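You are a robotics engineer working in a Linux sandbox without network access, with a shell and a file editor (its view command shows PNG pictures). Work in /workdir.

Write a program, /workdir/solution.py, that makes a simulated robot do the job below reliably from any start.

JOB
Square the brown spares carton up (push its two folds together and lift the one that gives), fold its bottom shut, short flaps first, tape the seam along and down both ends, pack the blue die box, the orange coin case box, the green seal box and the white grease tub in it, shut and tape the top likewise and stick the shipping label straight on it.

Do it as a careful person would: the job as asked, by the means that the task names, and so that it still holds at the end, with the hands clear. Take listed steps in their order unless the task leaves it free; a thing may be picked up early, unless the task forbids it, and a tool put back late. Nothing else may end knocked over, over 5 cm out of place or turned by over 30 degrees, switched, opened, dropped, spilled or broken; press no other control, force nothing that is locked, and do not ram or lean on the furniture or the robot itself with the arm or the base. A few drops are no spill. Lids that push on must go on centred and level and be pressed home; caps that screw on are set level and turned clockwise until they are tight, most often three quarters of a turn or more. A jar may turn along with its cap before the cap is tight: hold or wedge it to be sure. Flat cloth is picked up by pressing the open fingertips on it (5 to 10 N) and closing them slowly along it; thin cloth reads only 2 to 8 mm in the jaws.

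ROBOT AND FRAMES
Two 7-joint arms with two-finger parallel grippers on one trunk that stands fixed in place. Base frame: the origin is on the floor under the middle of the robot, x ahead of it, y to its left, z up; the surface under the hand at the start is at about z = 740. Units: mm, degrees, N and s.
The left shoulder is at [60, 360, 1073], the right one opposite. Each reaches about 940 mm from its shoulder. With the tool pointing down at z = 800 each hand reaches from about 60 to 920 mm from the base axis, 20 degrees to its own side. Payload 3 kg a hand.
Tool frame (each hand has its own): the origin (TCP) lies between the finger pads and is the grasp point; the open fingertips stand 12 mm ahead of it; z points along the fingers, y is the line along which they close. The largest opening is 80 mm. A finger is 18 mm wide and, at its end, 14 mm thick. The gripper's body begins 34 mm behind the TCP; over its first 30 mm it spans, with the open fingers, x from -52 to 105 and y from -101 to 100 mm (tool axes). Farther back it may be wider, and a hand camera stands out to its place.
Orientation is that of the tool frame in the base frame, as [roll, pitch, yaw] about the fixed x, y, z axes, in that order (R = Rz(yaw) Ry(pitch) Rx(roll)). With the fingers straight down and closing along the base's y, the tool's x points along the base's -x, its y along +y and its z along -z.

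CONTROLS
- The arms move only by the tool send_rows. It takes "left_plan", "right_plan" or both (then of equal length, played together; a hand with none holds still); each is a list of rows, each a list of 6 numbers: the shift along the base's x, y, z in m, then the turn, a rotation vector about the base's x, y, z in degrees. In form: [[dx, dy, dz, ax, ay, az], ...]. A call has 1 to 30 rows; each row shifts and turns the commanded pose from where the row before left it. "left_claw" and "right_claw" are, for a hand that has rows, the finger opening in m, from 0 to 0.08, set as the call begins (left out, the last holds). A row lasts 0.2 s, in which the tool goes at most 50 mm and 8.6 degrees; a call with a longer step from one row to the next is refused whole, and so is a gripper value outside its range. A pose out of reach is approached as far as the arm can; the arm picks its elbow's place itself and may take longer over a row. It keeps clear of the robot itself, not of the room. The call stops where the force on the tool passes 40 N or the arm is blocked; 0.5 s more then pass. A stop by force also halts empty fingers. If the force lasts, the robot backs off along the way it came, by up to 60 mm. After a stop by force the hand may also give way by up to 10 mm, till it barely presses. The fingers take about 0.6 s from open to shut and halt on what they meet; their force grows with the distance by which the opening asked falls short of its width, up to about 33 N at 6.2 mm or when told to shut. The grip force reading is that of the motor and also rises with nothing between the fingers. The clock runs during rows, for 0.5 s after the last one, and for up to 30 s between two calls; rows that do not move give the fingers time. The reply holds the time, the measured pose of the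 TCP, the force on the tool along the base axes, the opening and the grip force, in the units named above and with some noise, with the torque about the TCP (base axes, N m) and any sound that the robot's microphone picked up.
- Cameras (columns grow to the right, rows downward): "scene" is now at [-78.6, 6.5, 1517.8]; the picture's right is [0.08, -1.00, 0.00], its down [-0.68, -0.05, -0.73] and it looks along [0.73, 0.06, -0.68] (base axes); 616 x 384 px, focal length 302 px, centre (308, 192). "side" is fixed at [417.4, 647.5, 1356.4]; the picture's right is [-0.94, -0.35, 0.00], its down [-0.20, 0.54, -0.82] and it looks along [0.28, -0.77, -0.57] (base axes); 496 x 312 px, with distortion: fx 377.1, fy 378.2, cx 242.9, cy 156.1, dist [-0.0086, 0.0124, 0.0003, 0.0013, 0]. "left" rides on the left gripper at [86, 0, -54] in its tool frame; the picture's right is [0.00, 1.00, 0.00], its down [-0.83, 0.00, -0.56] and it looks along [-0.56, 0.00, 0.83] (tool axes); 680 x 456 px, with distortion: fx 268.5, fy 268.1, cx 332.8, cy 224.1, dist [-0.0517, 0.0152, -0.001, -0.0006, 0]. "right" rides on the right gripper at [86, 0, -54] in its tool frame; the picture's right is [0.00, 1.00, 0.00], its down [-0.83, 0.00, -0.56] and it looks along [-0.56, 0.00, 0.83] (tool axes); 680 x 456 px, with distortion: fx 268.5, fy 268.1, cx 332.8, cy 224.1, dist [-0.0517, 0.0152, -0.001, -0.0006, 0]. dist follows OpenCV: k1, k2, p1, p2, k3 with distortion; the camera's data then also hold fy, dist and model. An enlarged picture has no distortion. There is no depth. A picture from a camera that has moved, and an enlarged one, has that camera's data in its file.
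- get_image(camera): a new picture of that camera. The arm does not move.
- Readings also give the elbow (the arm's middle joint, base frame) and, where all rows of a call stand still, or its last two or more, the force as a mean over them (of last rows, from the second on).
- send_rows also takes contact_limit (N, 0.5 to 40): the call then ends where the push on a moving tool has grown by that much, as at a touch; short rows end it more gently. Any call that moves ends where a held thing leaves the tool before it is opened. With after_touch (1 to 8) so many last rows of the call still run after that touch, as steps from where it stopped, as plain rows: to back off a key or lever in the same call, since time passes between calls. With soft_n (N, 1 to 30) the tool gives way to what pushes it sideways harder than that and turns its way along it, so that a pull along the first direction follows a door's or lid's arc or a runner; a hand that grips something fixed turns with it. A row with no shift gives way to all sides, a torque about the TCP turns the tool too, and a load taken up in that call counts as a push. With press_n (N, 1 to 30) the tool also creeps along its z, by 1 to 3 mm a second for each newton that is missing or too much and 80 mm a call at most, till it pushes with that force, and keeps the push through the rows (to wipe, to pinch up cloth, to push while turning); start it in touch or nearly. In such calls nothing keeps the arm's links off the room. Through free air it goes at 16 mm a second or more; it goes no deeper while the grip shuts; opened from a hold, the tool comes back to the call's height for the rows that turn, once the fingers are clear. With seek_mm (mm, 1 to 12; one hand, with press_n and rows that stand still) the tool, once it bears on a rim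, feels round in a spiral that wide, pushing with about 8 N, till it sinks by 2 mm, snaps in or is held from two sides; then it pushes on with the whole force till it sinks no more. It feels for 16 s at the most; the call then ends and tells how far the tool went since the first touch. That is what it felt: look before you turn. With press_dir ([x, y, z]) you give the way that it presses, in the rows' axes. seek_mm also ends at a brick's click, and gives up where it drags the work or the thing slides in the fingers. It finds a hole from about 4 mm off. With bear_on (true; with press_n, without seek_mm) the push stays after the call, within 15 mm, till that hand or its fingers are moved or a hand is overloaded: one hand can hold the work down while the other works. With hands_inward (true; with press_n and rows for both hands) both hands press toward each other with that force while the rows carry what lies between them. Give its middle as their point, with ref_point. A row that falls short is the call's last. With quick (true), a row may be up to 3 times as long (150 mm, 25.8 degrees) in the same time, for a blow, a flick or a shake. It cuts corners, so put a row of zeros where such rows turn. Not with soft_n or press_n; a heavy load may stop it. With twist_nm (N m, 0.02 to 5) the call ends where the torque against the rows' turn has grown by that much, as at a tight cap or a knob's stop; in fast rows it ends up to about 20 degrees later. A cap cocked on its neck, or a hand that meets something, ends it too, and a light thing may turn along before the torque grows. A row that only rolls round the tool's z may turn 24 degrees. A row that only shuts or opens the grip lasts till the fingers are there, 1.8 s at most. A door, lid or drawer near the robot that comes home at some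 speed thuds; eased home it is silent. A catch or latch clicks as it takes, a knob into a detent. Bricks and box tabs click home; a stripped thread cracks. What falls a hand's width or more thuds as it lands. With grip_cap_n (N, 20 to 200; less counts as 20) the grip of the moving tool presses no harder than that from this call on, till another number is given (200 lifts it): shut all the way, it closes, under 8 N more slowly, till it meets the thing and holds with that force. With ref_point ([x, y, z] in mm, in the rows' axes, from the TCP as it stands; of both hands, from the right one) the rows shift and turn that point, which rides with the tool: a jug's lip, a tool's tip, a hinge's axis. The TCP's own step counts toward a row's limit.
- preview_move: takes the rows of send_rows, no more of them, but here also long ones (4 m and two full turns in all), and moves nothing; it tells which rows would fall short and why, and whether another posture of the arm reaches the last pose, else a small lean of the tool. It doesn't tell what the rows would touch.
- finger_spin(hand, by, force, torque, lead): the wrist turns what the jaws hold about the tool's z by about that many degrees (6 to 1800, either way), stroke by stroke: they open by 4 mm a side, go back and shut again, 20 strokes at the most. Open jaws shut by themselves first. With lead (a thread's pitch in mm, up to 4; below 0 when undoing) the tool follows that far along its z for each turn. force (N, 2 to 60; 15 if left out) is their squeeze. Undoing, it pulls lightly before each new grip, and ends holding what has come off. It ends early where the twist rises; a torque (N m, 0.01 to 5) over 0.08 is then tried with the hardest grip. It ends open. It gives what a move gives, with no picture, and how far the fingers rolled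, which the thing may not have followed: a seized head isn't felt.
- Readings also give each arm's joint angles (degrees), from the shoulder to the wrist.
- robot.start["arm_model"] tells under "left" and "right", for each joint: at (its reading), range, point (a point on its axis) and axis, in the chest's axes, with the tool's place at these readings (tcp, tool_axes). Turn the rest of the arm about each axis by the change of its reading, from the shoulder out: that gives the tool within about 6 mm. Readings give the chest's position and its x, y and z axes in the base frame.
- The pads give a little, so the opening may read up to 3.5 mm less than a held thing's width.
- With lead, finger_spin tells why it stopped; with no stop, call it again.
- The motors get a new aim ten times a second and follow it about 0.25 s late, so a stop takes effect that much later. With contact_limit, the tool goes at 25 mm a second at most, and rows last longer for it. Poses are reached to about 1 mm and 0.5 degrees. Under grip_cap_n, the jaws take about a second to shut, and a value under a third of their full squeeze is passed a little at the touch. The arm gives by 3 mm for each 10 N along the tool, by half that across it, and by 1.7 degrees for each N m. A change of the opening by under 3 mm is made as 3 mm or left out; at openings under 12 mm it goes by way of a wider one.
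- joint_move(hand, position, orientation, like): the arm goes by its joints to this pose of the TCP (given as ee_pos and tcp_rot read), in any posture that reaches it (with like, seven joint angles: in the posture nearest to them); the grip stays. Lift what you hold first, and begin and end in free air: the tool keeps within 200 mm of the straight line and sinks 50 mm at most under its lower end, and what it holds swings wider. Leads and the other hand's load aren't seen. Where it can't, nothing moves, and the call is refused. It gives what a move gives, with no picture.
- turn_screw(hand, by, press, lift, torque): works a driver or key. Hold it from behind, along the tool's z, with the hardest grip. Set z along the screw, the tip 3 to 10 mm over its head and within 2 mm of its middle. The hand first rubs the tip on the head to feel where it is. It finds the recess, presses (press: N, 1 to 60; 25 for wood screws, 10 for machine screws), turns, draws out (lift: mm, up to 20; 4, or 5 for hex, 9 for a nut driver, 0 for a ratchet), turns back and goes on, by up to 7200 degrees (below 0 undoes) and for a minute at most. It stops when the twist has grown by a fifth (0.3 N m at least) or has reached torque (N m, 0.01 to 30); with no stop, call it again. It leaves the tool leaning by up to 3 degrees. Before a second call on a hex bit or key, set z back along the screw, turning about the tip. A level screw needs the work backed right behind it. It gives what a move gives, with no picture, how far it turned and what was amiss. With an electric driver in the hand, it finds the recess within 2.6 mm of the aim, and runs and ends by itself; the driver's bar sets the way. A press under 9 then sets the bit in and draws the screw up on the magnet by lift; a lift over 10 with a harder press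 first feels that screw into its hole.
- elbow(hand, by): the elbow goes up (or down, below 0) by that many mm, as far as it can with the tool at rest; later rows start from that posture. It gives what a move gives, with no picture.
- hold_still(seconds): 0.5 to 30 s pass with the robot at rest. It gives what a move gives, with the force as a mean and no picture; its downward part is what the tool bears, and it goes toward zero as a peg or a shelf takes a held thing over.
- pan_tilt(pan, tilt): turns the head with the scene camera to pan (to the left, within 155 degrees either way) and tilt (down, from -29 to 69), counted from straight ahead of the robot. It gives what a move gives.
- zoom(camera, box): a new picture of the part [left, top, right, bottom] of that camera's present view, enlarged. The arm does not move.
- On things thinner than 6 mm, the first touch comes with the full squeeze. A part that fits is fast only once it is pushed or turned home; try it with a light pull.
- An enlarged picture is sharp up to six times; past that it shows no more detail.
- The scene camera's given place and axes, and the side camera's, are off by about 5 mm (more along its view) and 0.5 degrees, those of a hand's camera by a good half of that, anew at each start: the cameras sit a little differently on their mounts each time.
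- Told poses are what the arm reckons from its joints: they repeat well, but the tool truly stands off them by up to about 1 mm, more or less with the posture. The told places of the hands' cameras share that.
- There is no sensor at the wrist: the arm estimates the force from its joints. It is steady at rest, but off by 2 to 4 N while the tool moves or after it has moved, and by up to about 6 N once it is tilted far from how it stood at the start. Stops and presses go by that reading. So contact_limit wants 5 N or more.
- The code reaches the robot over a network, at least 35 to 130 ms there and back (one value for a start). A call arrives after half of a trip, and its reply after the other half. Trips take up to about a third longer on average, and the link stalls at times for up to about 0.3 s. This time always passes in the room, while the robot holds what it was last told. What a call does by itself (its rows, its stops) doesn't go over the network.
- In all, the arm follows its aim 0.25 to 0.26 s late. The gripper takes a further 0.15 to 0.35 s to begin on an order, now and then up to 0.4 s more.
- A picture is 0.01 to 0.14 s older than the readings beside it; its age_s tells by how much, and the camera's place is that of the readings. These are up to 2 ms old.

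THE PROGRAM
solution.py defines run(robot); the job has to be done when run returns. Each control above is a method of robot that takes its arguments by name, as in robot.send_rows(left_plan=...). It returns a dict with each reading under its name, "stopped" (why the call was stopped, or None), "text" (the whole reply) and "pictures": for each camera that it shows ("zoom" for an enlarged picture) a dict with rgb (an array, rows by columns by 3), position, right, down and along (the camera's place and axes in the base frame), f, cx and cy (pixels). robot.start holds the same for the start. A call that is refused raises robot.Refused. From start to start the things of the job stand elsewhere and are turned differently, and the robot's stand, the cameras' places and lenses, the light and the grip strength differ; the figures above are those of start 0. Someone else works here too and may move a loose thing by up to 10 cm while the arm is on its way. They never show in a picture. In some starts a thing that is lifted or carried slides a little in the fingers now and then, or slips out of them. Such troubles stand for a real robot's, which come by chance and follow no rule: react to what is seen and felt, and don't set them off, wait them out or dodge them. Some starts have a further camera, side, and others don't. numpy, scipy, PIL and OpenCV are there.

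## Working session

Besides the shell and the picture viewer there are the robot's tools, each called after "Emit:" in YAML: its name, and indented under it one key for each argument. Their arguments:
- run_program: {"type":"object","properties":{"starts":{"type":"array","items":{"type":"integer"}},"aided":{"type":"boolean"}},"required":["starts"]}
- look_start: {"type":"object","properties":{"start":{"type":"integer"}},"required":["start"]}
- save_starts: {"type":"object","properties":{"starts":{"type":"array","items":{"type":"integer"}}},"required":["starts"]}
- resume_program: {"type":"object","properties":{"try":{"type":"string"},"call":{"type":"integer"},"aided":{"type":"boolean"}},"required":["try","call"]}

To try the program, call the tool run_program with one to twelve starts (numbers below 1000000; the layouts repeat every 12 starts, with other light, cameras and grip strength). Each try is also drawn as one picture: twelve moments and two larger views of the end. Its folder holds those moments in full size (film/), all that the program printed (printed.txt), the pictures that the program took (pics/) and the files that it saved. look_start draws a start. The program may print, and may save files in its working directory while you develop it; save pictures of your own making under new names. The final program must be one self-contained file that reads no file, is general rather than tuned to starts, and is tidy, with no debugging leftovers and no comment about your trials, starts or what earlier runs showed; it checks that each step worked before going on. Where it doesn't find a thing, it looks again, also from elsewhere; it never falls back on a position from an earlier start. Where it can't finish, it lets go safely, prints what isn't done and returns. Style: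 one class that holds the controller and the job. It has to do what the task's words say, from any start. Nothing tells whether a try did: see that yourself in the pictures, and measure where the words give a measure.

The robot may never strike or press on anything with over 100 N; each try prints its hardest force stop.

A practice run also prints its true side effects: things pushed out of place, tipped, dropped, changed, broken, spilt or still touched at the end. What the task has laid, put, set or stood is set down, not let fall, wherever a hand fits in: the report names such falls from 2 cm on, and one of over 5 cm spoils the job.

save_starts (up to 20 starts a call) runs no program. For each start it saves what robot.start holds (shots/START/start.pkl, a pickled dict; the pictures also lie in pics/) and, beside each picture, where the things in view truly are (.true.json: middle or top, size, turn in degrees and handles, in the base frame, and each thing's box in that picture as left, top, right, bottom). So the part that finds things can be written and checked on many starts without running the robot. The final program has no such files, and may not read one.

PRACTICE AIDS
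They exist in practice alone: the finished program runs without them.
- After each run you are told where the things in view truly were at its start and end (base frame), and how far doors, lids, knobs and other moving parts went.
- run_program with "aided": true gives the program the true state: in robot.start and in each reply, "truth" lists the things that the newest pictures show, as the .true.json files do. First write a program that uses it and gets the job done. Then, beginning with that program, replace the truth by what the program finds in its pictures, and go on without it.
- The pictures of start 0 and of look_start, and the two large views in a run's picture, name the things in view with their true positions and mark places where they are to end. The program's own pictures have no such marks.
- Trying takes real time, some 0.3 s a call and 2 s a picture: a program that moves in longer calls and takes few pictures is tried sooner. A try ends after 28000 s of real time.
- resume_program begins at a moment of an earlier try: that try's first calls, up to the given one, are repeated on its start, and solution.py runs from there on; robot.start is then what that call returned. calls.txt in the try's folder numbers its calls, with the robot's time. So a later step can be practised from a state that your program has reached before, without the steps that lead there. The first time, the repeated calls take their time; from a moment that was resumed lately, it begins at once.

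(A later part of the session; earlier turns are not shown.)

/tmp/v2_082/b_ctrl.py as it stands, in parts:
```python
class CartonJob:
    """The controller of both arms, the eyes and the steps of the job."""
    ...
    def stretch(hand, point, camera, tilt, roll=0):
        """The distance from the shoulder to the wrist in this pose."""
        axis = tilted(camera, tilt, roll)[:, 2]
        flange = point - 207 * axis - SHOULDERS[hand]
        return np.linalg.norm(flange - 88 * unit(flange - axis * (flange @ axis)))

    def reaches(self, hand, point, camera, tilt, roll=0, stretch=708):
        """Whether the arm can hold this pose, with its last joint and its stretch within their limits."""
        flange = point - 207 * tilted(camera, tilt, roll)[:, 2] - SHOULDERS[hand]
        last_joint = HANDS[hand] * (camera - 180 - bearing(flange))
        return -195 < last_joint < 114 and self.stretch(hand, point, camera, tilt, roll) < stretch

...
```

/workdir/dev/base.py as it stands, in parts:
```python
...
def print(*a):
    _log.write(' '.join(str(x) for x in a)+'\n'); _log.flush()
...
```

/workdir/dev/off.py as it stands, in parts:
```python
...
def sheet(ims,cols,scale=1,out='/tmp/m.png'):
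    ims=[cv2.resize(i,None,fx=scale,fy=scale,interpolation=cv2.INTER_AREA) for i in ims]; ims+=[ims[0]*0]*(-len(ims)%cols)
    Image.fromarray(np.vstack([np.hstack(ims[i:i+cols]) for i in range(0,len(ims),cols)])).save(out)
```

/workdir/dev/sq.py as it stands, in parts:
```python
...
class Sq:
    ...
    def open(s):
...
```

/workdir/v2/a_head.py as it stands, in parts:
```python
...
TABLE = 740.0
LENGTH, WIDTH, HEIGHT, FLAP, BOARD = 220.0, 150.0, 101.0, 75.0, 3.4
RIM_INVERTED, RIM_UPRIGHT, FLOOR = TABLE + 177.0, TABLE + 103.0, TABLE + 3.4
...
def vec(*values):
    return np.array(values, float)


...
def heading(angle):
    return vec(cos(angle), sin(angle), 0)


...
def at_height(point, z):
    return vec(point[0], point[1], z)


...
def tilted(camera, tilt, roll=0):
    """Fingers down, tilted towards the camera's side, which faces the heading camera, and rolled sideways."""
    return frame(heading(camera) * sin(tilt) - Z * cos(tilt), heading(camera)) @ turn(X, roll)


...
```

```bash
cd /workdir/v2; cat a_shapes.py c_eyes.py; ls ../runs | tail -30
```

```text
def ramp(value, no, yes):
    """Evidence from -1, where value reaches no, to 1, where it reaches yes."""
    return np.clip(2 * (value - no) / (yes - no) - 1, -1, 1)


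def block(xs, ys, zs):
    return np.array([(x, y, z) for x in xs for y in ys for z in zs], float)


def drum(x, y, radius, zs):
    return np.array([(x + radius * cos(a), y + radius * sin(a), z) for a in range(0, 360, 15) for z in zs])


def placed(parts, x, y, yaw):
    """A shape (a list of convex parts, each an array of corners) stood on the table."""
    rotation = turn(Z, yaw)
    return [part @ rotation.T + (x, y, TABLE) for part in parts]


def project(view, points):
    local = (points - view.origin) @ view.axes
    return local[..., :2] / np.maximum(local[..., 2:], 5) * view.focal + view.centre


def back_project(view, pixel, z):
    ray = view.axes @ np.append((pixel - view.centre) / view.focal, 1)
    return view.origin + ray * (z - view.origin[2]) / min(ray[2], -1e-3)


def silhouette(view, parts):
    mask = np.zeros(view.light.shape, np.uint8)
    for part in parts:
        cv2.fillConvexPoly(mask, cv2.convexHull(np.round(project(view, part) * 16).astype(np.int32)), 1, shift=4)
    return mask


def sample(view, image, points):
    """The image's values at the points, and NaN where the view doesn't show them."""
    columns, rows = np.moveaxis(np.round(project(view, points)).astype(int), -1, 0)
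    height, width = image.shape
    inside = (0 <= rows) & (rows < height) & (0 <= columns) & (columns < width)
    rows, columns = rows.clip(0, height - 1), columns.clip(0, width - 1)
    return np.where(inside & view.open[rows, columns], image[rows, columns], np.nan)


def evidence(view, *materials):
    """How much each pixel looks like one of the materials: -1 to 1, and 0 where the fingers hide the room."""
    red, blue, light = view.red, view.blue, view.light
    tests = {
        'table': lambda: [ramp(np.hypot(red, blue), 0.2, 0.1), ramp(light, 0.6, 0.4), ramp(light, -1.0, -0.7)],
        'card': lambda: [ramp(red - blue, 0.18, 0.42), ramp(red, 0.03, 0.15), ramp(blue, -0.03, -0.15), ramp(red, 0.75, 0.6)],
        'tape': lambda: [ramp(blue, -0.45, -0.62), ramp(red, 0.25, 0.35), ramp(red, 0.75, 0.6)],
        'white': lambda: [ramp(light, 0.35, 0.65), ramp(red - blue, 0.35, 0.2)],
        'blue': lambda: [ramp(blue, 0.14, 0.3), ramp(red, 0.02, -0.1)],
        'green': lambda: [ramp(red, -0.1, -0.24), ramp(blue - 0.4 * np.maximum(red, -1.2), -0.03, -0.09)],
        'orange': lambda: [ramp(red + 0.25 * np.maximum(blue, -1), 0.29, 0.37), ramp(blue + 0.22 * red, 0, -0.06)],
        'red': lambda: [ramp(red, 0.45, 0.8), ramp(blue, -0.5, -0.3)],
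    }
    return np.max([np.min(tests[material](), axis=0) for material in materials], axis=0) * view.open


def filled(image, convex=False):
    """The evidence with its creases and holes closed over; if convex, each patch is filled to its hull."""
    image = cv2.morphologyEx(image, cv2.MORPH_CLOSE, np.ones((5, 5), np.uint8))
    patches = np.zeros(image.shape, np.uint8)
    for outline in cv2.findContours((image > 0).astype(np.uint8), cv2.RETR_EXTERNAL, cv2.CHAIN_APPROX_SIMPLE)[0]:
        cv2.fillPoly(patches, [cv2.convexHull(outline) if convex else outline], 1)
    image[cv2.erode(patches, np.ones((3, 3), np.uint8)) > 0] = 1
    return image


def covered(views, maps, parts):
    """The sum of the maps inside the silhouettes of the parts."""
    return sum(float(image[silhouette(view, parts).view(bool)].sum()) for view, image in zip(views, maps))


def fit(views, maps, shape, start, steps):
    """Varies the arguments of shape till its silhouettes cover the most evidence.

    Returns them, and a grade up to 1 that tells how well the inside differs from the surroundings.
    """
    soft = [cv2.GaussianBlur(image, (0, 0), 1.2) for image in maps]
    best = vec(*start)
    for scale in (1, 0.25):
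        simplex = np.vstack([best, best + np.diag(steps) * scale])
        best = minimize(lambda values: -covered(views, soft, shape(*values)), best, method='Nelder-Mead',
                        options={'initial_simplex': simplex, 'xatol': 0.15, 'fatol': np.inf, 'maxfev': 400}).x
    inside, around, hidden = [], [], 0
    for view, image in zip(views, maps):
        mask = silhouette(view, shape(*best))
        near, far = (cv2.dilate(mask, np.ones((size, size), np.uint8)) for size in (5, 11))
        inside += list(image[(mask > 0) & view.open])
        around += list(image[(far > near) & view.open])
        hidden += np.count_nonzero(mask[~view.open])
    seen = min(len(inside), len(around)) > 60 and hidden < 0.6 * len(inside)
    grade = (np.mean(inside) - np.mean(around)) / 2 if seen else 0
    return best, grade


def blobs(view, image, z, least):
    """The middles of the patches of evidence that would cover at least so many mm2 at height z, largest first."""
    mask = cv2.morphologyEx((image > 0).astype(np.uint8), cv2.MORPH_CLOSE, np.ones((5, 5), np.uint8))
    _, _, stats, middles = cv2.connectedComponentsWithStats(mask)
    found = []
    for pixels, middle in zip(stats[1:, cv2.CC_STAT_AREA], middles[1:]):
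        point, beside, below = (back_project(view, middle + step, z) for step in ((0, 0), (1, 0), (0, 1)))
        area = pixels * np.linalg.norm(np.cross(beside - point, below - point))
        if area > least and pixels > 25:
            found.append((area, point))
    return [point for _, point in sorted(found, key=lambda patch: -patch[0])]


FLAT = [block((-LENGTH / 2 - 2, LENGTH / 2 + WIDTH + 2), (-HEIGHT / 2 - FLAP, HEIGHT / 2 + FLAP), (2, 9))]
GUN = [block((-GUN_HANDLE, 10), (-9.6, 9.6), (13, 45.2)), drum(73, 26.5, 36, (58,))]
FLIPPED_GUN = [block((-GUN_HANDLE, -5), (-9.6, 9.6), (13, 45.2)),
               np.array([corner for corner in drum(73, -26.5, 54, (56,)) if corner[1] < -40])]
LID = [drum(0, 0, 24.5, (29, 38))]
TUBS = [[drum(0, 0, 24, (0, 38))], [drum(0, 0, 24, (-19, 19)) @ turn(X, 90) + 24 * Z]]


def label(z):
    return [block((-LABEL_LENGTH / 2, LABEL_LENGTH / 2), (-LABEL_WIDTH / 2, LABEL_WIDTH / 2), (z - TABLE,))]


def held_label(skew, depth, aside):
    """The label in the tool's axes, with its stiff end between the pads and the rest drooping."""
    third = LABEL_LENGTH / 3
    strip = block((-LABEL_WIDTH / 2, LABEL_WIDTH / 2), (0,), (0, third))
    parts, start = [], vec(aside, 0, depth - third)
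    for angle in (0, 13, 16):
        parts.append((strip @ turn(X, angle).T + start) @ turn(Y, skew))
        start = start + turn(X, angle) @ Z * third
    return parts


def tube(lean):
    """The opened carton, lying on a long wall."""
    corners = block((-LENGTH / 2 - BOARD, LENGTH / 2 + BOARD), (-HEIGHT / 2 - FLAP, HEIGHT / 2 + FLAP), (0, WIDTH + 2 * BOARD))
    return [corners + corners[:, 2:] * vec(sin(lean), 0, cos(lean) - 1)]


def standing(rim, short, left, right, shear=0):
    """The standing carton, out of square by shear, with its short, left and right flaps leaning in by these angles."""
    length, width, rim = LENGTH / 2 + BOARD, WIDTH / 2 + BOARD, rim - TABLE
    parts = [block((-length, length), (-width, width), (0, rim))]
    for side, angle in ((1, left), (-1, right)):
        flap = block((2 - LENGTH / 2, LENGTH / 2 - 2), (0, BOARD), (0, FLAP)) @ turn(X, angle).T
        parts.append((flap + (0, WIDTH / 2, rim)) * (1, side, 1))
        flap = block((0, BOARD), (2 - WIDTH / 2, WIDTH / 2 - 2), (0, FLAP)) @ turn(Y, -short).T
        parts.append((flap + (LENGTH / 2, 0, rim - BOARD)) * (side, 1, 1))
    return [part + part[:, 1:2] * vec(sin(shear), cos(shear) - 1, 0) for part in parts]


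def box(size):
    length, width, height = size
    return [block((-length / 2, length / 2), (-width / 2, width / 2), (0, height))]


def cloud(xs, ys, zs):
    """Points about 10 mm apart that fill a block."""
    return block(*(span(*limits, 10) for limits in (xs, ys, zs)))


HAND = np.vstack([cloud((-24, 24), (-101, 101), (-94, -34)), cloud((-52, 52), (-45, 45), (-200, -50)),
                  cloud((24, 106), (-22, 22), (-76, -36))])


def fingers(opening):
    """Points that fill both fingers, in the tool's axes."""
    points = cloud((-9, 9), (opening / 2, opening / 2 + 14), (-34, 12))
    points[:, 1] += np.interp(points[:, 2], [-34, -8], [12, 0])
    return np.vstack([points, points * (1, -1, 1)])


def hits(points, things, margin):
    """Whether any of the points lies within margin of one of the things that stand on the table."""
    for thing in things:
        local = (points - thing.point) @ turn(Z, thing.yaw)
        if (np.abs(local) < np.multiply(thing.size, (0.5, 0.5, 1)) + margin).all(axis=1).any():
            return True
    return False

    # ------------------------------------------------------------------ eyes

    def look(self, hand):
        """A picture of a hand's camera: its place, and its colours as logarithms relative to the table's."""
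        picture = self.call('get_image', camera=hand)['pictures'][hand]
        axes = np.column_stack([picture['right'], picture['down'], picture['along']])
        focal, centre = vec(picture['f'], picture.get('fy', picture['f'])), vec(picture['cx'], picture['cy'])
        lens = np.array([[focal[0], 0, centre[0]], [0, focal[1], centre[1]], [0, 0, 1]])
        rgb = cv2.undistort(np.asarray(picture['rgb'], np.float32), lens, vec(*picture.get('dist', [0] * 5)))
        logs = np.log(cv2.GaussianBlur(rgb, (0, 0), 0.7) + 6)
        tones = logs[..., 0] - logs[..., 1], logs[..., 2] - logs[..., 1], logs.mean(axis=2)
        view = SimpleNamespace(origin=picture['position'] + axes @ self.mount[hand], axes=axes, focal=focal,
                               centre=centre, rgb=rgb, light=tones[2], hand=self.pose(hand))
        point, rotation = view.hand
        gap = self.opening(hand) / 2
        finger = np.vstack([block((-11, 11), (gap - 1, gap + 16), (12,)), block((-13, 13), (gap + 2, gap + 28), (-34,))])
        parts = [finger, finger * (1, -1, 1), block((-22, 22), (-100, 100), (-33, -40))]
        view.open = silhouette(view, [part @ rotation.T + point for part in parts]) == 0
        grid = block(range(600, 950, 8), range(-650, 450, 8), (TABLE,))
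        values = np.column_stack([sample(view, tone, grid) for tone in tones])
        grey = values[np.abs(values[:, :2] - self.table_tone[hand][:2]).max(axis=1) < 0.16]
        if len(grey) > 300:
            self.table_tone[hand] = np.median(grey, axis=0)
        view.red, view.blue, view.light = (tone - np.float32(base) for tone, base in zip(tones, self.table_tone[hand]))
        return view

    def calibrate(self, hand, view):
        """Finds how the camera sits on its mount, from the outlines of the black pads of the open fingers."""
        point, rotation = view.hand
        slopes = [cv2.Sobel(cv2.GaussianBlur(view.light, (0, 0), 1), -1, *order) / 8 for order in ((1, 0), (0, 1))]
        outline = np.array([(9, 0.5, 9.2), (9, 9.8, 9.2), (9, 9.8, -5.8), (-9, 9.8, -5.8), (-9, 1, -5.8)])
        outline[:, 1] += self.opening(hand) / 2
        expected, found, reach = [], [], 40
        for side in (1, -1):
            corners = project(view, outline * (1, side, 1) @ rotation.T + point)
            votes = 0
            for first, last in zip(corners, corners[1:]):
                outward = side * unit(last - first)[::-1] * (1, -1)
                contrast = np.clip(slopes[0] * outward[0] + slopes[1] * outward[1], -0.12, 0.12).astype(np.float32)
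                for pixel in np.linspace(first, last, 14)[1:-1]:
                    votes = votes + cv2.getRectSubPix(contrast, (2 * reach + 1,) * 2, tuple(map(float, pixel)))
            peak = np.unravel_index(np.argmax(cv2.GaussianBlur(votes, (0, 0), 0.8)), votes.shape)
            expected.append(corners.mean(axis=0) - view.centre)
            found.append(expected[-1] + peak[::-1] - reach)
        depth = (rotation @ outline.mean(axis=0) + point - view.origin) @ view.axes[:, 2]
        true_depth = depth * (expected[0] - expected[1])[0] / (found[0] - found[1])[0]
        aside = (np.mean(expected, axis=0) * depth - np.mean(found, axis=0) * true_depth) / view.focal
        offset = vec(*aside, depth - true_depth)
        if abs((found[0] - found[1])[1]) > 6 or np.abs(offset).max() > 15:
            return None
        self.mount[hand] = offset
        return offset

    @staticmethod
    def edge_in(view):
        """Where the table's front edge passes the work place, or None."""
        xs, ys = np.arange(440, 700.0), np.arange(WORK_Y - 500, WORK_Y + 200, 10.0)
        grid = block(xs, ys, (TABLE,)).reshape(len(xs), len(ys), 3)
        table = cv2.blur(np.nan_to_num(sample(view, evidence(view, 'table'), grid)), (1, 15))
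        step = table[16:] - table[:-16]

        def strength(row, slope):
            rows = np.clip(row + np.round(slope * (ys - WORK_Y)).astype(int), 0, len(step) - 1)
            return step[rows, range(len(ys))].mean()

        best, row = max((strength(row, slope), row) for row in range(len(step)) for slope in np.linspace(-0.1, 0.1, 21))
        return xs[row + 8] if best > 0.6 else None

    @staticmethod
    def search(views, seeds, materials, shape, yaws, least, within, scatter=0):
        """Fits the shape to the materials, on a patch of the material seeds: (grade, x, y, yaw), grade 0 if none."""
        maps = [filled(np.maximum(filled(evidence(view, seeds), seeds in GOODS), evidence(view, *materials))) * view.open
                for view in views]
        middles = [part.mean(axis=0) for part in shape]
        offsets = block((0, -scatter, scatter), (0, -scatter, scatter), (0,)) if scatter else [np.zeros(3)]
        points = [point for point in blobs(views[0], evidence(views[0], seeds), TABLE + middles[0][2], least) if within(point)]
        results = [(0, 0, 0, 0)]
        for point in points[:3]:
            starts = [(*(point + offset - turn(Z, yaw) @ middle)[:2], yaw) for yaw in yaws for middle in middles for offset in offsets]
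            start = max(starts, key=lambda start: covered(views, maps, placed(shape, *start)))
            values, grade = fit(views, maps, lambda *place: placed(shape, *place), start, (8, 8, 8))
            parts = placed(shape, *values)
            if (covered(views, [evidence(view, seeds) > 0 for view in views], parts) > 40
                    and all(covered(views, maps, [part]) > 40 for part in parts)):
                results.append((grade, *values))
        return max(results)

    def find(self, what, hand, spots, finder):
        """Looks down from each of the spots in turn (None: from where the hand is) till finder has a result."""
        for spot in spots:
            if spot is not None:
                self.swing(hand, spot, 180, claw=80)
            result = finder(self.look(hand))
            if result is not None:
                return result
        raise RuntimeError(f'cannot find the {what}')

    def survey(self):
        """Calibrates the hands' cameras and finds the table's edge, the label, the carton and the goods."""
        spots = {hand: [vec(650 + dx, WORK_Y + 280 * side + dy, TABLE + 320 + dz)
                        for dx, dy, dz in ((0, 0, 0), (60, -90 * side, -20), (-50, 70 * side, 30), (70, 90 * side, -40))]
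                 for hand, side in HANDS.items()}
        self.move({hand: [(at_height(self.aim[hand][0], TABLE + 320), None), (spots[hand][0], DOWN)] for hand in HANDS},
                  claws=dict.fromkeys(HANDS, 80), rest=2)
        for hand in HANDS:
            spots[hand][0] = None
            self.find('pads of the fingers', hand, spots[hand], lambda view: self.calibrate(hand, view))
        self.edge = self.find('edge of the table', 'right', spots['right'], self.edge_in)
        self.see_flat(spots['right'])
        self.carton_block = 75, (376, 252, 12)
        self.overview = self.look('left')
        self.label = self.find('label', 'left', spots['left'], self.label_in)
        for colour in GOODS:
            self.see_goods(colour, spots['left'])

    def on_table(self, point):
        return self.edge - 10 < point[0] < self.edge + 420

    def see_flat(self, spots):
        def finder(view):
            grade, *place = self.search([view], 'card', ['card'], FLAT, range(-150, -29, 10), 20000, self.on_table)
            return place if grade > 0.85 else None

        x, y, self.yaw = self.find('flat carton', 'right', spots, finder)
        self.mid = vec(x, y, TABLE)

    def label_in(self, view):
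        """The point on the label's middle line where its stiff end begins, and the way that it points."""
        grade, x, y, yaw = self.search([view], 'white', ['white'], label(LABEL_HEIGHT), range(-60, 61, 15), 3000,
                                       lambda point: self.on_table(point) and -200 < point[1] < 450)
        way = heading(wrap(yaw, 180))
        return (vec(x, y, LABEL_HEIGHT) - LABEL_FOLD * way, way) if grade > 0.8 else None

    def watch(self, height):
        """Takes both hands to either side of the carton, above height, and returns their views."""
        self.home(*HANDS, claw=80, then={hand: at_height(self.mid + vec(-20, 185 * side, 0), height + 85)
                                         for hand, side in HANDS.items()})
        self.views = [self.look(hand) for hand in HANDS]
        return self.views

    def see_carton(self, views, shape, extras=(), steps=()):
        """Fits shape(*extras) to the card in the views; on success moves mid and yaw and returns the extras."""
        maps = [filled(evidence(view, 'card', 'tape')) * view.open for view in views]
        for dx, dy, turned in ((0, 0, 0), (0, 70, 25), (0, -70, -25), (70, 0, -25), (-70, 0, 25), (0, 0, 60), (0, 0, -60)):
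            start = self.mid[0] + dx, self.mid[1] + dy, self.yaw + turned, *extras
            values, grade = fit(views, maps, lambda x, y, yaw, *more: placed(shape(*more), x, y, yaw), start, (12, 12, 5, *steps))
            self.last = grade
            if grade > 0.8:
                self.mid, self.yaw = vec(*values[:2], TABLE), self.yaw + wrap(values[2] - self.yaw, 180)
                return list(values[3:])
        return None

    def see_standing(self, rim, short=0, long=0):
        """Measures the standing carton and returns the angles of its long flaps; it must be as expected."""
        for lift in (0, 70):
            views = self.watch(rim + FLAP * cos(short if abs(long) > 45 else 0) + lift)
            if long == 90:
                angles = self.see_carton(views, lambda: standing(rim, 90, 90, 90))
            else:
                angles = self.see_carton(views, lambda *angles: standing(rim, short, *angles), (long, long, 0), (8, 8, 6))
            if angles is not None:
                self.flaps = angles[:2]
                self.carton_block = 0, (LENGTH + 8, WIDTH + 8, rim - TABLE + FLAP * cos(short))
                return self.flaps
        raise RuntimeError('the carton does not stand as it should')

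    def handle_in_hand(self):
        """Measures how far the gun has pivoted and slid along the fingers; False if its handle is not where it should be.

        A handle that has pivoted right up to the camera darkens the top of the picture, the farther the closer it is.
        """
        view = self.look('right')
        point, rotation = view.hand
        middle = np.log(view.rgb[:340, int(view.centre[0]) - 20:int(view.centre[0]) + 20, 0].mean(axis=1) + 6)
        dark_rows = np.argmax(middle[6:] - middle[:-6]) + 3
        if dark_rows > 150 and middle[dark_rows + 2] - middle[:dark_rows - 3].mean() > 0.8:
            self.gun_droop, self.gun_shift[2] = np.interp(dark_rows, [170, 295], [13.2, 18.2]), 1.5
            return True
        slope = np.gradient(cv2.GaussianBlur(view.rgb[..., 0] - view.rgb[..., 1], (0, 0), 1), axis=1)
        rows, edges = np.linspace(10, 280, 46), []
        for side in (1, -1):
            sharpness = np.sqrt(np.maximum(side * slope, 0))
            ends = view.centre[0] - side * vec(135, 75)
            for reach, step in ((95, 1.5), (2, 0.2)):
                options = ends + block(span(-reach, reach, step), span(-reach, reach, step) * 0.6, (0,))[:, :2]
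                columns = np.linspace(*options.T, len(rows)).T
                scores = map_coordinates(sharpness, [np.broadcast_to(rows, columns.shape), columns], order=1).mean(axis=1)
                ends = options[np.argmax(scores)]
            edges.append(ends)
        rays = [view.axes @ np.append((vec(column, row) - view.centre) / view.focal, 1)
                for column, row in zip(np.mean(edges, axis=0), rows[[0, -1]])]
        depths = HANDLE_WIDTH * view.focal[0] / (edges[1] - edges[0])
        x, _, z = ((view.origin + rays * depths[:, None] - point) @ rotation).T
        line = np.polyfit(x, z, 1)
        droop, depth = -np.degrees(np.arctan(line[0])), line[1] + 13.5
        sound = -10 < droop < 20 and abs(depth) < 14
        self.gun_droop, self.gun_shift[2] = (droop, depth) if sound else (15, 0)
        return sound
076_start31
077_start31
078_start0
078_start1
078_start2
078_start3
078_start4
078_start5
079_start31
080_start31
081_start31
082_start0
082_start37
082_start39
082_start44
083_start45
083_start46
083_start47
083_start48
083_start49
083_start50
083_start51
083_start52
083_start53
083_start54
083_start55
083_start56
084_start55
085_start55
086_start55
```

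```bash
cd /workdir; ls runs/086_start55 runs/086_start55/pics | head -60; cat dev/off.py; grep -n "cover" -B3 runs/086_start55/log.txt | head -40
```

```text
runs/086_start55:
calls.txt
cp5.pkl
film
film.png
log.txt
pics
printed.txt
solution.py

runs/086_start55/pics:
152_right.json
152_right.png
156_right.json
156_right.png
166_right.json
166_right.png
193_right.json
193_right.png
200_right.json
200_right.png
204_left.json
204_left.png
205_right.json
205_right.png
209_right.json
209_right.png
211_right.json
211_right.png
214_left.json
214_left.png
215_right.json
215_right.png
227_right.json
227_right.png
231_right.json
231_right.png
241_right.json
241_right.png
266_right.json
266_right.png
273_right.json
273_right.png
276_left.json
276_left.png
277_right.json
277_right.png
280_right.json
280_right.png
282_right.json
282_right.png
285_left.json
285_left.png
286_right.json
286_right.png
297_right.json
297_right.png
302_right.json
302_right.png
311_right.json
import sys,glob,json,pickle,time,numpy as np,cv2
src=''.join(open(f).read() for p in 'abcdefg' for f in sorted(glob.glob(f'/workdir/v2/{p}_*.py')))
exec(src)
np.set_printoptions(precision=1,suppress=True,linewidth=200)
class Mock:
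    def __init__(s,k):
        s.start=pickle.load(open(f'/workdir/shots/{k}/start.pkl','rb')); s.T={}
        for f in glob.glob(f'/workdir/shots/{k}/pics/*.true.json'):
            for t in json.load(open(f))['things']: s.T[t['name']]=t
    def get_image(s,camera): return dict(s.start,text='')
def draw(view,shapes,rgb=None):
    im=np.clip(np.exp(np.dstack([view.light+view.red*2/3-view.blue/3,view.light-(view.red+view.blue)/3,view.light+view.blue*2/3-view.red/3]))*95-6,0,255).astype(np.uint8).copy()
    im[~view.open]//=2
    for p in shapes:
        cs,_=cv2.findContours(silhouette(view,p),cv2.RETR_LIST,cv2.CHAIN_APPROX_NONE); cv2.drawContours(im,cs,-1,(255,0,255),1)
    return im
from PIL import Image
def loadpic(f):
    c=json.load(open(f[:-4]+'.json')); c={k:(np.array(v,float) if isinstance(v,list) and v and not isinstance(v[0],(str,dict)) else v) for k,v in c.items()}; c['rgb']=np.array(Image.open(f).convert('RGB')); return c
CAM=np.column_stack([[0,1,0],[-.8278,0,-.561],[-.561,0,.8278]])
def view_from(j,f,w):
    hand='left' if 'left' in f.split('/')[-1] else 'right'; c=loadpic(f); R=np.column_stack([c['right'],c['down'],c['along']])@CAM.T
    st=dict(j.state,text='',pictures={hand:c}); st[hand+'_ee_pos']=c['position']-R@vec(86,0,-54); st[hand+'_tcp_rot']=Rotation.from_matrix(R).as_euler('xyz',degrees=True); st[hand+'_grip_width']=w
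    old=j.robot.get_image; j.robot.get_image=lambda camera:st; v=j.look(hand); j.robot.get_image=old; return v
def sheet(ims,cols,scale=1,out='/tmp/m.png'):
    ims=[cv2.resize(i,None,fx=scale,fy=scale,interpolation=cv2.INTER_AREA) for i in ims]; ims+=[ims[0]*0]*(-len(ims)%cols)
    Image.fromarray(np.vstack([np.hstack(ims[i:i+cols]) for i in range(0,len(ims),cols)])).save(out)
53-#169 378s tape_seen l[ 671  186 1002] w80 
54-#170 380s swing r[ 518 -126 1045] w80 
55-#172 385s swing r[ 750 -196 1045] w80 
56:  cover False [[100.0, 100.0, 47.0, 92.0], [100.0, 100.0, 100.0, 100.0]]
--
120-#234 533s tape_seen l[ 674  190 1002] w80 
121-#235 535s swing r[ 519 -128 1046] w80 
122-#237 540s swing r[ 752 -197 1046] w80 
123:  cover False [[100.0, 100.0, 44.0, 92.0], [100.0, 100.0, 100.0, 100.0]]
--
186-#299 690s tape_seen l[ 676  192 1003] w80 
187-#300 692s swing r[ 520 -128 1045] w80 
188-#302 698s swing r[ 754 -198 1046] w80 
189:  cover False [[100.0, 100.0, 44.0, 83.0], [100.0, 100.0, 100.0, 100.0]]
--
252-#363 844s tape_seen l[ 678  191 1002] w80 
253-#364 846s swing r[ 523 -130 1045] w80 
254-#366 852s swing r[ 756 -199 1045] w80 
255:  cover False [[100.0, 100.0, 44.0, 83.0], [100.0, 100.0, 100.0, 100.0]]
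```

```bash
cd /workdir/v2; cat d_carton.py
```

```text
    # ------------------------------------------------------------------ squaring

    def drag_flat(self):
        """Slides the flat carton under two fingertips to where both hands can work on it."""
        target = vec(self.edge + WORK_INSET, WORK_Y - 10, TABLE)

        def over(share, turned, height):
            yaw = self.yaw + (-90 - self.yaw) * turned
            point = self.mid + (target - self.mid) * share + 100 * heading(yaw) + height * Z
            return point, turn(Z, yaw + 90) @ DOWN

        self.go('right', over(0, 0, 70), (*over(0, 0, 30), 20), (*over(0, 0, 20), 4), claw=80, rest=1)
        self.go('right', over(0.7, 0.3, 20), over(1, 1, 20), step=12, spin=3, rest=1)
        self.shift('right', 200 * Z)
        self.mid, self.yaw = target, -90

    def open_flat(self):
        """Pushes the folds together, lifts the right one and leans the tube over so that it stays square."""
        mid, u, v = self.mid, self.along, self.across
        hinge = mid + u * LENGTH / 2 + BOARD * Z
        upright = turn(v, 14) @ turn(Z, self.yaw + 90) @ DOWN

        def lifter(angle, push=0.0, sink=0.0):
            fold = hinge + WIDTH * (u * cos(angle) + Z * sin(angle))
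            fold = fold - push * unit(fold - hinge + LENGTH * u) + Z * (np.interp(angle, [90, 130], [2, 5]) - sink)
            return fold - upright @ vec(0, -40, 12), upright

        def stop(angle, push):
            lean = np.interp(angle, [15, 60], [2.5, 27])
            rotation = turn(v, -lean) @ turn(Z, self.yaw) @ DOWN
            give = max(0.0, 75 * (cos(77) / sin(77) - cos(angle) / sin(angle)))
            point = mid - u * (LENGTH / 2 - push + give) - rotation @ vec(-9, 0, 9)
            return at_height(point, TABLE + 0.8 + 12 * cos(lean) + 8 * sin(lean)), rotation

        clear = {'left': stop(2, -10), 'right': lifter(2, -10)}
        if not self.move({hand: [(p + 120 * Z, r), (p + 40 * Z, r), (p + 16 * Z, r, 12), (p, r, 2.5)]
                          for hand, (p, r) in clear.items()}, claws={'left': 0, 'right': 80}):
            return
        self.move({'left': [stop(2, 8)], 'right': [lifter(2, 8)]}, step=2, rest=1)
        angles = (8, 15, 25, 45, 60, 70, 80, 90, 100)
        pushes = np.interp(angles, [8, 15, 25, 45, 80], [8, 7, 5, 3, 2])
        self.move({'left': [stop(a, push) for a, push in zip(angles, pushes)],
                   'right': [lifter(a, push, np.interp(a, [45, 90], [0, 6])) for a, push in zip(angles, pushes)]},
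                  step=6, spin=3)
        point = self.aim['left'][0]
        self.go('left', (point - 30 * u + 5 * Z, None, 10), (point - 190 * u + 170 * Z - 60 * v, None))
        self.go('right', *[(*lifter(a, 0, np.interp(a, [100, 130], [6, 4])), 12 if a < 127 else 3)
                           for a in (110, 118, 126, 133)], rest=18)
        self.go('right', *[(*lifter(a), 14) for a in range(125, 70, -10)], (lifter(75)[0] + 30 * u + 60 * Z, None))

    # ------------------------------------------------------------------ turning the carton

    def carry_between_hands(self, poses, outward, apart=25):
        """Shuts both hands on the carton at the first poses, follows the others, sets it down and lets go."""
        def near(hand, gap, height=0):
            point, rotation = poses[hand][0]
            return point + gap * outward[hand][0] + height * Z, rotation

        self.move({hand: [near(hand, apart + 25, 170), near(hand, apart + 5, 20), (*near(hand, apart), 15)]
                   for hand in HANDS}, claws=dict.fromkeys(HANDS, 44))
        self.move({hand: [near(hand, 0)] for hand in HANDS}, step=4, rest=1)
        self.move({hand: poses[hand][1:] for hand in HANDS}, step=15, spin=6, rest=1)
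        paths = {}
        for hand in HANDS:
            point, out = self.aim[hand][0], outward[hand][1]
            paths[hand] = [(point + 12 * out, None, 4), (point + 55 * out + 30 * Z, None, 25),
                           (point + 80 * out + 220 * Z, None)]
        self.move(paths)

    def stand_up(self):
        """Turns the lying tube by a quarter so that the flaps that faced the robot are on top."""
        u, v = self.along, self.across
        half_height, half_depth = WIDTH / 2 + BOARD, HEIGHT / 2 + FLAP
        centre = self.mid + half_height * Z
        target = vec(self.edge + WORK_INSET + 10, WORK_Y, TABLE)
        poses, outward = {}, {}
        for hand, side in HANDS.items():
            out = -side * u
            rotation = frame(-out * cos(15) + v * sin(15), -v)
            point = self.mid + 110 * Z + out * (LENGTH / 2 + BOARD - 5) - rotation @ vec(8, 0, 12)
            poses[hand], outward[hand] = [(point, rotation)], (out, out)
            for angle in (0, 10, 20, 30, 45, 60, 70, 80, 90):
                swing = turn(-u, angle)
                middle = at_height(centre + (target - centre) * angle / 90,
                                   TABLE + half_height * cos(angle) + half_depth * sin(angle) + 12)
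                poses[hand].append((middle + swing @ (point - centre), swing @ rotation))
            poses[hand].append((poses[hand][-1][0] - 13 * Z, None, 3))
        self.carry_between_hands(poses, outward)
        self.mid = target

    def swing_round(self):
        """Pinches the near long flap and turns the carton on the table till its seam points at the robot."""
        target = vec(self.edge + WORK_INSET, WORK_Y, TABLE)
        rotation = frame(-Z, self.along)
        pinch = at_height(self.mid - self.across * (WIDTH + BOARD) / 2, RIM_INVERTED + FLAP - 14)
        self.go('right', (pinch + 70 * Z, rotation), (pinch, None, 15), claw=50)
        self.grip('right', 0, grip_cap_n=200)
        path = []
        for share in np.linspace(0, 1, 7)[1:]:
            swing = turn(Z, (WORK_YAW - self.yaw) * share)
            path.append((self.mid + (target - self.mid) * share + swing @ (pinch - self.mid), swing @ rotation))
        self.go('right', *path, step=14, spin=6, rest=1)
        self.grip('right', 40)
        self.shift('right', 70 * Z)
        self.mid, self.yaw = target, WORK_YAW

    def turn_over(self):
        """Lifts the carton by its long walls and turns it end over end onto its taped bottom."""
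        top, grip_height = RIM_INVERTED + BOARD, TABLE + 112
        centre = at_height(self.mid, (TABLE + top) / 2)
        target = vec(self.edge + WORK_INSET, WORK_Y, centre[2])
        poses, outward = {}, {}
        for hand, side in HANDS.items():
            out = side * self.across
            touch = at_height(self.mid, grip_height) + out * (WIDTH / 2 + BOARD - 5)

            def held(angle, lift):
                dip = np.interp(angle, [0, 90, 180], [8, 0, -18])
                rotation = frame(-out * cos(dip) - Z * sin(dip), -Z)
                point = touch - rotation[:, 2] * 12 + out * 8 * abs(sin(dip))
                swing = turn(Z, (WORK_YAW - self.yaw) * angle / 180) @ turn(self.across, angle)
                rise = (LENGTH / 2 + BOARD) * sin(angle) + (centre[2] - TABLE) * (abs(cos(angle)) - 1) + lift
                return centre + (target - centre) * angle / 180 + rise * Z + swing @ (point - centre), swing @ rotation

            poses[hand] = [held(0, 0), *[held(angle, 14) for angle in range(0, 181, 15)], (*held(180, -1), 3)]
            outward[hand] = out, side * heading(WORK_YAW + 90)
        self.carry_between_hands(poses, outward)
        self.mid, self.yaw = at_height(target, TABLE), WORK_YAW

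    # ------------------------------------------------------------------ flaps

    def on_flap(self, hinge, inward, angle, radius, rotation, corners, gap):
        """The pose in which the nearest of the fingertip's corners (tool axes) touches a flap.

        The flap stands on hinge and leans inward by angle. The tip lies radius from the hinge and gap from the
        flap's inner face: outside the flap if gap is positive.
        """
        up = inward * sin(angle) + Z * cos(angle)
        normal = np.sign(gap) * (Z * sin(angle) - inward * cos(angle))
        corners = np.array(corners, float) @ rotation.T
        tip = corners.mean(axis=0)
        return hinge + up * radius + normal * (abs(gap) + tip @ normal - (corners @ normal).min()) - tip, rotation

    def fold_short_flaps(self, rim):
        """Bends both short flaps far in with one finger each, so that they spring back to level."""
        def press(hand, angle, back=0.0):
            side = HANDS[hand]
            inward = side * self.along
            tilt, lean = (np.interp(angle, [60, 140], [25, 14]), 0) if hand == 'left' else (np.interp(angle, [30, 110], [-8, 0]), 18)
            rotation = turn(self.along, lean) @ frame(inward * sin(tilt) - Z * cos(tilt), side * self.across)
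            hinge = at_height(self.mid - inward * LENGTH / 2, rim - BOARD) + self.across * lean
            finger = np.sign(rotation[:, 1] @ inward)
            corners = [(x, finger * y, 13) for x in (-8, 8) for y in (40, 54)]
            radius = np.interp(angle, [0, 90, 135], [52, 45, 34])
            return self.on_flap(hinge, inward, angle, radius, rotation, corners, BOARD + back)

        ready = {hand: press(hand, 0, 16) for hand in HANDS}
        self.move({hand: [(p + 70 * Z, r), (p, r, 20)] for hand, (p, r) in ready.items()},
                  claws=dict.fromkeys(HANDS, 80))
        self.move({hand: [press(hand, angle) for angle in span(0, 165, 11)] for hand in HANDS}, step=6, rest=22)
        self.move({hand: [*[(*press(hand, angle), 10) for angle in span(140, 70, 18)],
                          (press(hand, 70)[0] + 110 * Z, None)] for hand in HANDS})

    def on_long_flap(self, hand, rim, angle, tilt, gap, radius=48, ahead=0):
        inward = -HANDS[hand] * self.across
        rotation = frame(inward * sin(tilt) - Z * cos(tilt), -inward * cos(tilt) - Z * sin(tilt))
        hinge = at_height(self.mid - inward * WIDTH / 2 + ahead * self.along, rim)
        return self.on_flap(hinge, inward, angle, radius, rotation, [(-9, 0, 12), (9, 0, 12)], gap)

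    def spread_long_flaps(self):
        """Bends both long flaps outward till they stay out of the way of a hand in the carton."""
        def press(hand, angle, back=0.0):
            return self.on_long_flap(hand, RIM_UPRIGHT, angle, 20, -0.1 - back, 54)

        ready = {hand: press(hand, 0, 16) for hand in HANDS}
        self.move({hand: [(p + 70 * Z, r), (p, r, 15)] for hand, (p, r) in ready.items()},
                  claws=dict.fromkeys(HANDS, 60))
        self.move({hand: [press(hand, angle) for angle in span(0, -130, 11)] for hand in HANDS}, step=7, rest=15)
        self.move({hand: [*[(*press(hand, angle), 12) for angle in span(-115, -60, 18)],
                          (press(hand, -60)[0] + 110 * Z, None)] for hand in HANDS})

    def fold_long_flaps(self, rim):
        """Brings both long flaps down onto the short ones and leaves the left hand holding them; False if they jam."""
        def press(hand, angle, back=0.0):
            tilt = np.interp(angle, [-80, -10], [70, 25])
            return self.on_long_flap(hand, rim, angle, tilt, BOARD + back, ahead=50 if hand == 'right' else 20)

        paths, start = {}, min(*self.flaps, 0)
        for hand, side in HANDS.items():
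            point, rotation = press(hand, start, 22)
            aside = point + side * self.across * (50 if start < -20 else 0)
            paths[hand] = [(aside + 90 * Z, rotation), (aside, None, 25), (point, None, 12)]
        self.move(paths, claws=dict.fromkeys(HANDS, 60))
        self.move({hand: [press(hand, angle) for angle in span(start, 0, 10)] for hand in HANDS}, step=6)
        if not self.move({hand: [press(hand, angle) for angle in (10, 20, 30, 40)] for hand in HANDS}, step=4, contact_limit=18):
            self.move({hand: [press(hand, 0, 12)] for hand in HANDS}, step=6)
            return False
        self.move({hand: [press(hand, angle) for angle in span(50, 92, 11)] for hand in HANDS}, step=6, rest=10)
        self.go('left', *[(*press('left', angle), 10) for angle in (75, 60, 45, 30)],
                (press('left', 30)[0] + 60 * Z + 30 * self.across, None))
        self.hold_seam(rim)
        return True

    def hold_seam(self, rim):
        """Folds the left flap again with one finger of the left hand, whose other finger takes over the right flap."""
        rotation = frame(sin(20) * self.along - cos(20) * Z, -self.along)
        hinge = at_height(self.mid + self.across * WIDTH / 2 - 90 * self.along, rim)

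        def press(angle, back=0.0):
            corners = [(x, y, 12) for x in (-9, 9) for y in (25, 39)]
            point, _ = self.on_flap(hinge, -self.across, angle, WIDTH / 2 - 32, rotation, corners, BOARD + back)
            return point - Z * np.interp(angle, [45, 90], [0, 6.5]), rotation

        self.go('left', (press(20, 10)[0] + 70 * Z + 50 * self.across, rotation), (press(20, 10)[0] + 50 * Z, None),
                (*press(20, 10), 12), claw=50)
        self.need(self.go('left', *[press(angle) for angle in span(20, 90, 10)], step=4, rest=1), 'the long flaps do not go down')
        self.go('right', (self.aim['right'][0] + 12 * Z, None, 6), (self.aim['right'][0] + 90 * Z - 90 * self.across, None))
        self.seam_held = True
```

```bash
cd /workdir; ls runs/086_start55/pics/*.png | tr '\n' ' '; grep -n "carton \[" runs/086_start55/log.txt | head; rm -f /tmp/m.png; python3 - <<'E'
exec(open('/workdir/dev/off.py').read())
import glob
fs=sorted(glob.glob('/workdir/runs/086_start55/pics/*_right.png'))
ims=[np.array(Image.open(f'/workdir/runs/086_start55/pics/{n}_right.png').convert('RGB')) for n in (209,211)]
sheet(ims,2)
E
```

```text
runs/086_start55/pics/152_right.png runs/086_start55/pics/156_right.png runs/086_start55/pics/166_right.png runs/086_start55/pics/193_right.png runs/086_start55/pics/200_right.png runs/086_start55/pics/204_left.png runs/086_start55/pics/205_right.png runs/086_start55/pics/209_right.png runs/086_start55/pics/211_right.png runs/086_start55/pics/214_left.png runs/086_start55/pics/215_right.png runs/086_start55/pics/227_right.png runs/086_start55/pics/231_right.png runs/086_start55/pics/241_right.png runs/086_start55/pics/266_right.png runs/086_start55/pics/273_right.png runs/086_start55/pics/276_left.png runs/086_start55/pics/277_right.png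 runs/086_start55/pics/280_right.png runs/086_start55/pics/282_right.png runs/086_start55/pics/285_left.png runs/086_start55/pics/286_right.png runs/086_start55/pics/297_right.png runs/086_start55/pics/302_right.png runs/086_start55/pics/311_right.png runs/086_start55/pics/335_right.png runs/086_start55/pics/341_right.png runs/086_start55/pics/346_left.png runs/086_start55/pics/347_right.png runs/086_start55/pics/350_right.png runs/086_start55/pics/352_right.png runs/086_start55/pics/355_left.png runs/086_start55/pics/356_right.png runs/086_start55/pics/367_right.png runs/086_start55/pics/371_right.png runs/086_start55/pics/380_right.png runs/086_start55/pics/404_right.png runs/086_start55/pics/410_right.png runs/086_start55/pics/413_left.png runs/086_start55/pics/414_right.png runs/086_start55/pics/417_right.png runs/086_start55/pics/420_right.png runs/086_start55/pics/421_scene.png 51:  carton [ 659.8 -107. ] -16.8 [] grade 0.93 err u 1.7 v 1.3 yaw -1.8
52:   carton [638.0, -182.0, 866.0] yaw -15.0 tilt 90 168 | bbf=90 fbf=90 lbf=90 rbf=91 lw=87 rw=87
59:  carton [ 659.5 -108.9] -16.1 [77.4 50.2  2.1] grade 0.95 err u 1.8 v -0.6 yaw -1.1
60:   carton [638.0, -182.0, 866.0] yaw -15.0 tilt 90 177 | bbf=90 fbf=90 lbf=90 rbf=91 lw=87 rw=87
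118:  carton [ 662.2 -108. ] -16.7 [] grade 0.94 err u 1.0 v 1.3 yaw -1.7
119:   carton [641.0, -183.0, 866.0] yaw -15.0 tilt 90 233 | bbf=90 fbf=90 lbf=90 rbf=91 lw=87 rw=87
126:  carton [ 662.2 -108.3] -15.4 [81.  57.   2.9] grade 0.95 err u 1.1 v 0.9 yaw -0.4
127:   carton [641.0, -183.0, 866.0] yaw -15.0 tilt 90 242 | bbf=90 fbf=90 lbf=90 rbf=91 lw=87 rw=87
184:  carton [ 662.9 -108.4] -16.6 [] grade 0.93 err u 0.6 v 1.7 yaw -1.6
185:   carton [642.0, -184.0, 866.0] yaw -15.0 tilt 90 298 | bbf=90 fbf=90 lbf=90 rbf=91 lw=87 rw=87
```

View /tmp/m.png

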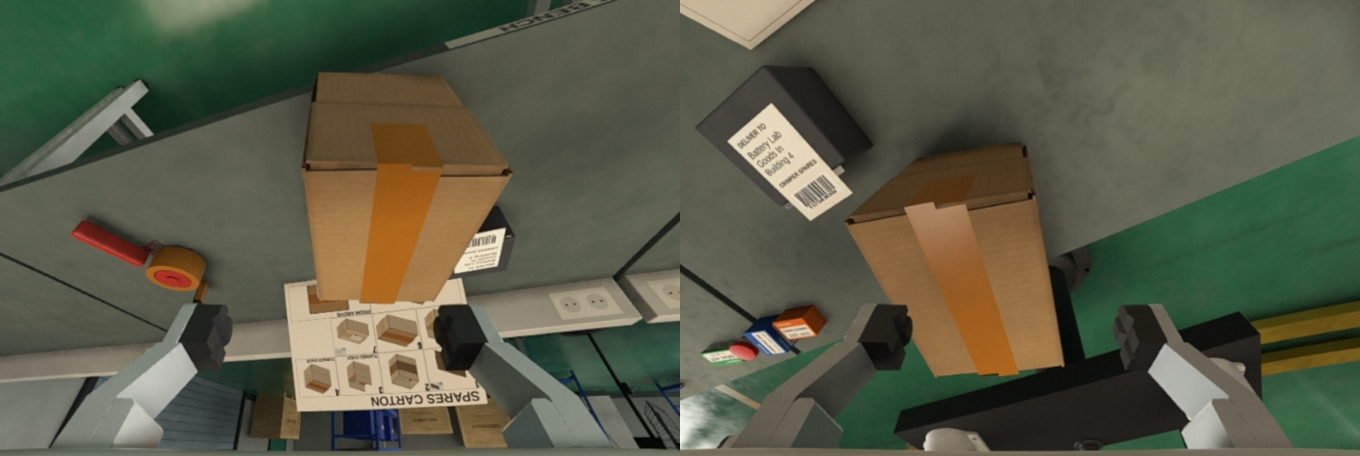

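```bash
cd /workdir; python3 - <<'E'
exec(open('/workdir/dev/off.py').read())
end=LENGTH/2+BOARD
for edge in (535,590):
  for top in (RIM_INVERTED+BOARD,RIM_UPRIGHT+BOARD):
    for beyond,h,tilt in ((0,125,5),(30,90,8),(40,80,10),(50,80,15),(60,80,20)):
        mid=vec(edge+98,-110,TABLE); yaw=-14
        spot=at_height(mid+(end+beyond)*heading(yaw)-60*heading(yaw+90),top+h)
        R=tilted(350+yaw,tilt); cam=spot+R@vec(86,0,-54); d=cam-at_height(mid+end*heading(yaw),top-27)
        print(edge,top,beyond,h,tilt,'stretch %.0f'%CartonJob.stretch('right',spot,350+yaw,tilt),CartonJob.reaches(CartonJob,'right',spot,350+yaw,tilt) if 0 else '', 'angle %.0f dist %.0f'%(np.degrees(np.arctan2(d@heading(yaw),d[2])),np.linalg.norm(d)))
E
```

```text
535 920.4 0 125 5 stretch 611  angle 20 dist 239
535 920.4 30 90 8 stretch 619  angle 30 dist 224
535 920.4 40 80 10 stretch 620  angle 33 dist 221
535 920.4 50 80 15 stretch 614  angle 33 dist 228
535 920.4 60 80 20 stretch 609  angle 33 dist 234
535 846.4 0 125 5 stretch 595  angle 20 dist 239
535 846.4 30 90 8 stretch 608  angle 30 dist 224
535 846.4 40 80 10 stretch 610  angle 33 dist 221
535 846.4 50 80 15 stretch 605  angle 33 dist 228
535 846.4 60 80 20 stretch 601  angle 33 dist 234
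590 920.4 0 125 5 stretch 663  angle 20 dist 239
590 920.4 30 90 8 stretch 671  angle 30 dist 224
590 920.4 40 80 10 stretch 672  angle 33 dist 221
590 920.4 50 80 15 stretch 667  angle 33 dist 228
590 920.4 60 80 20 stretch 662  angle 33 dist 234
590 846.4 0 125 5 stretch 647  angle 20 dist 239
590 846.4 30 90 8 stretch 661  angle 30 dist 224
590 846.4 40 80 10 stretch 663  angle 33 dist 221
590 846.4 50 80 15 stretch 659  angle 33 dist 228
590 846.4 60 80 20 stretch 655  angle 33 dist 234
```

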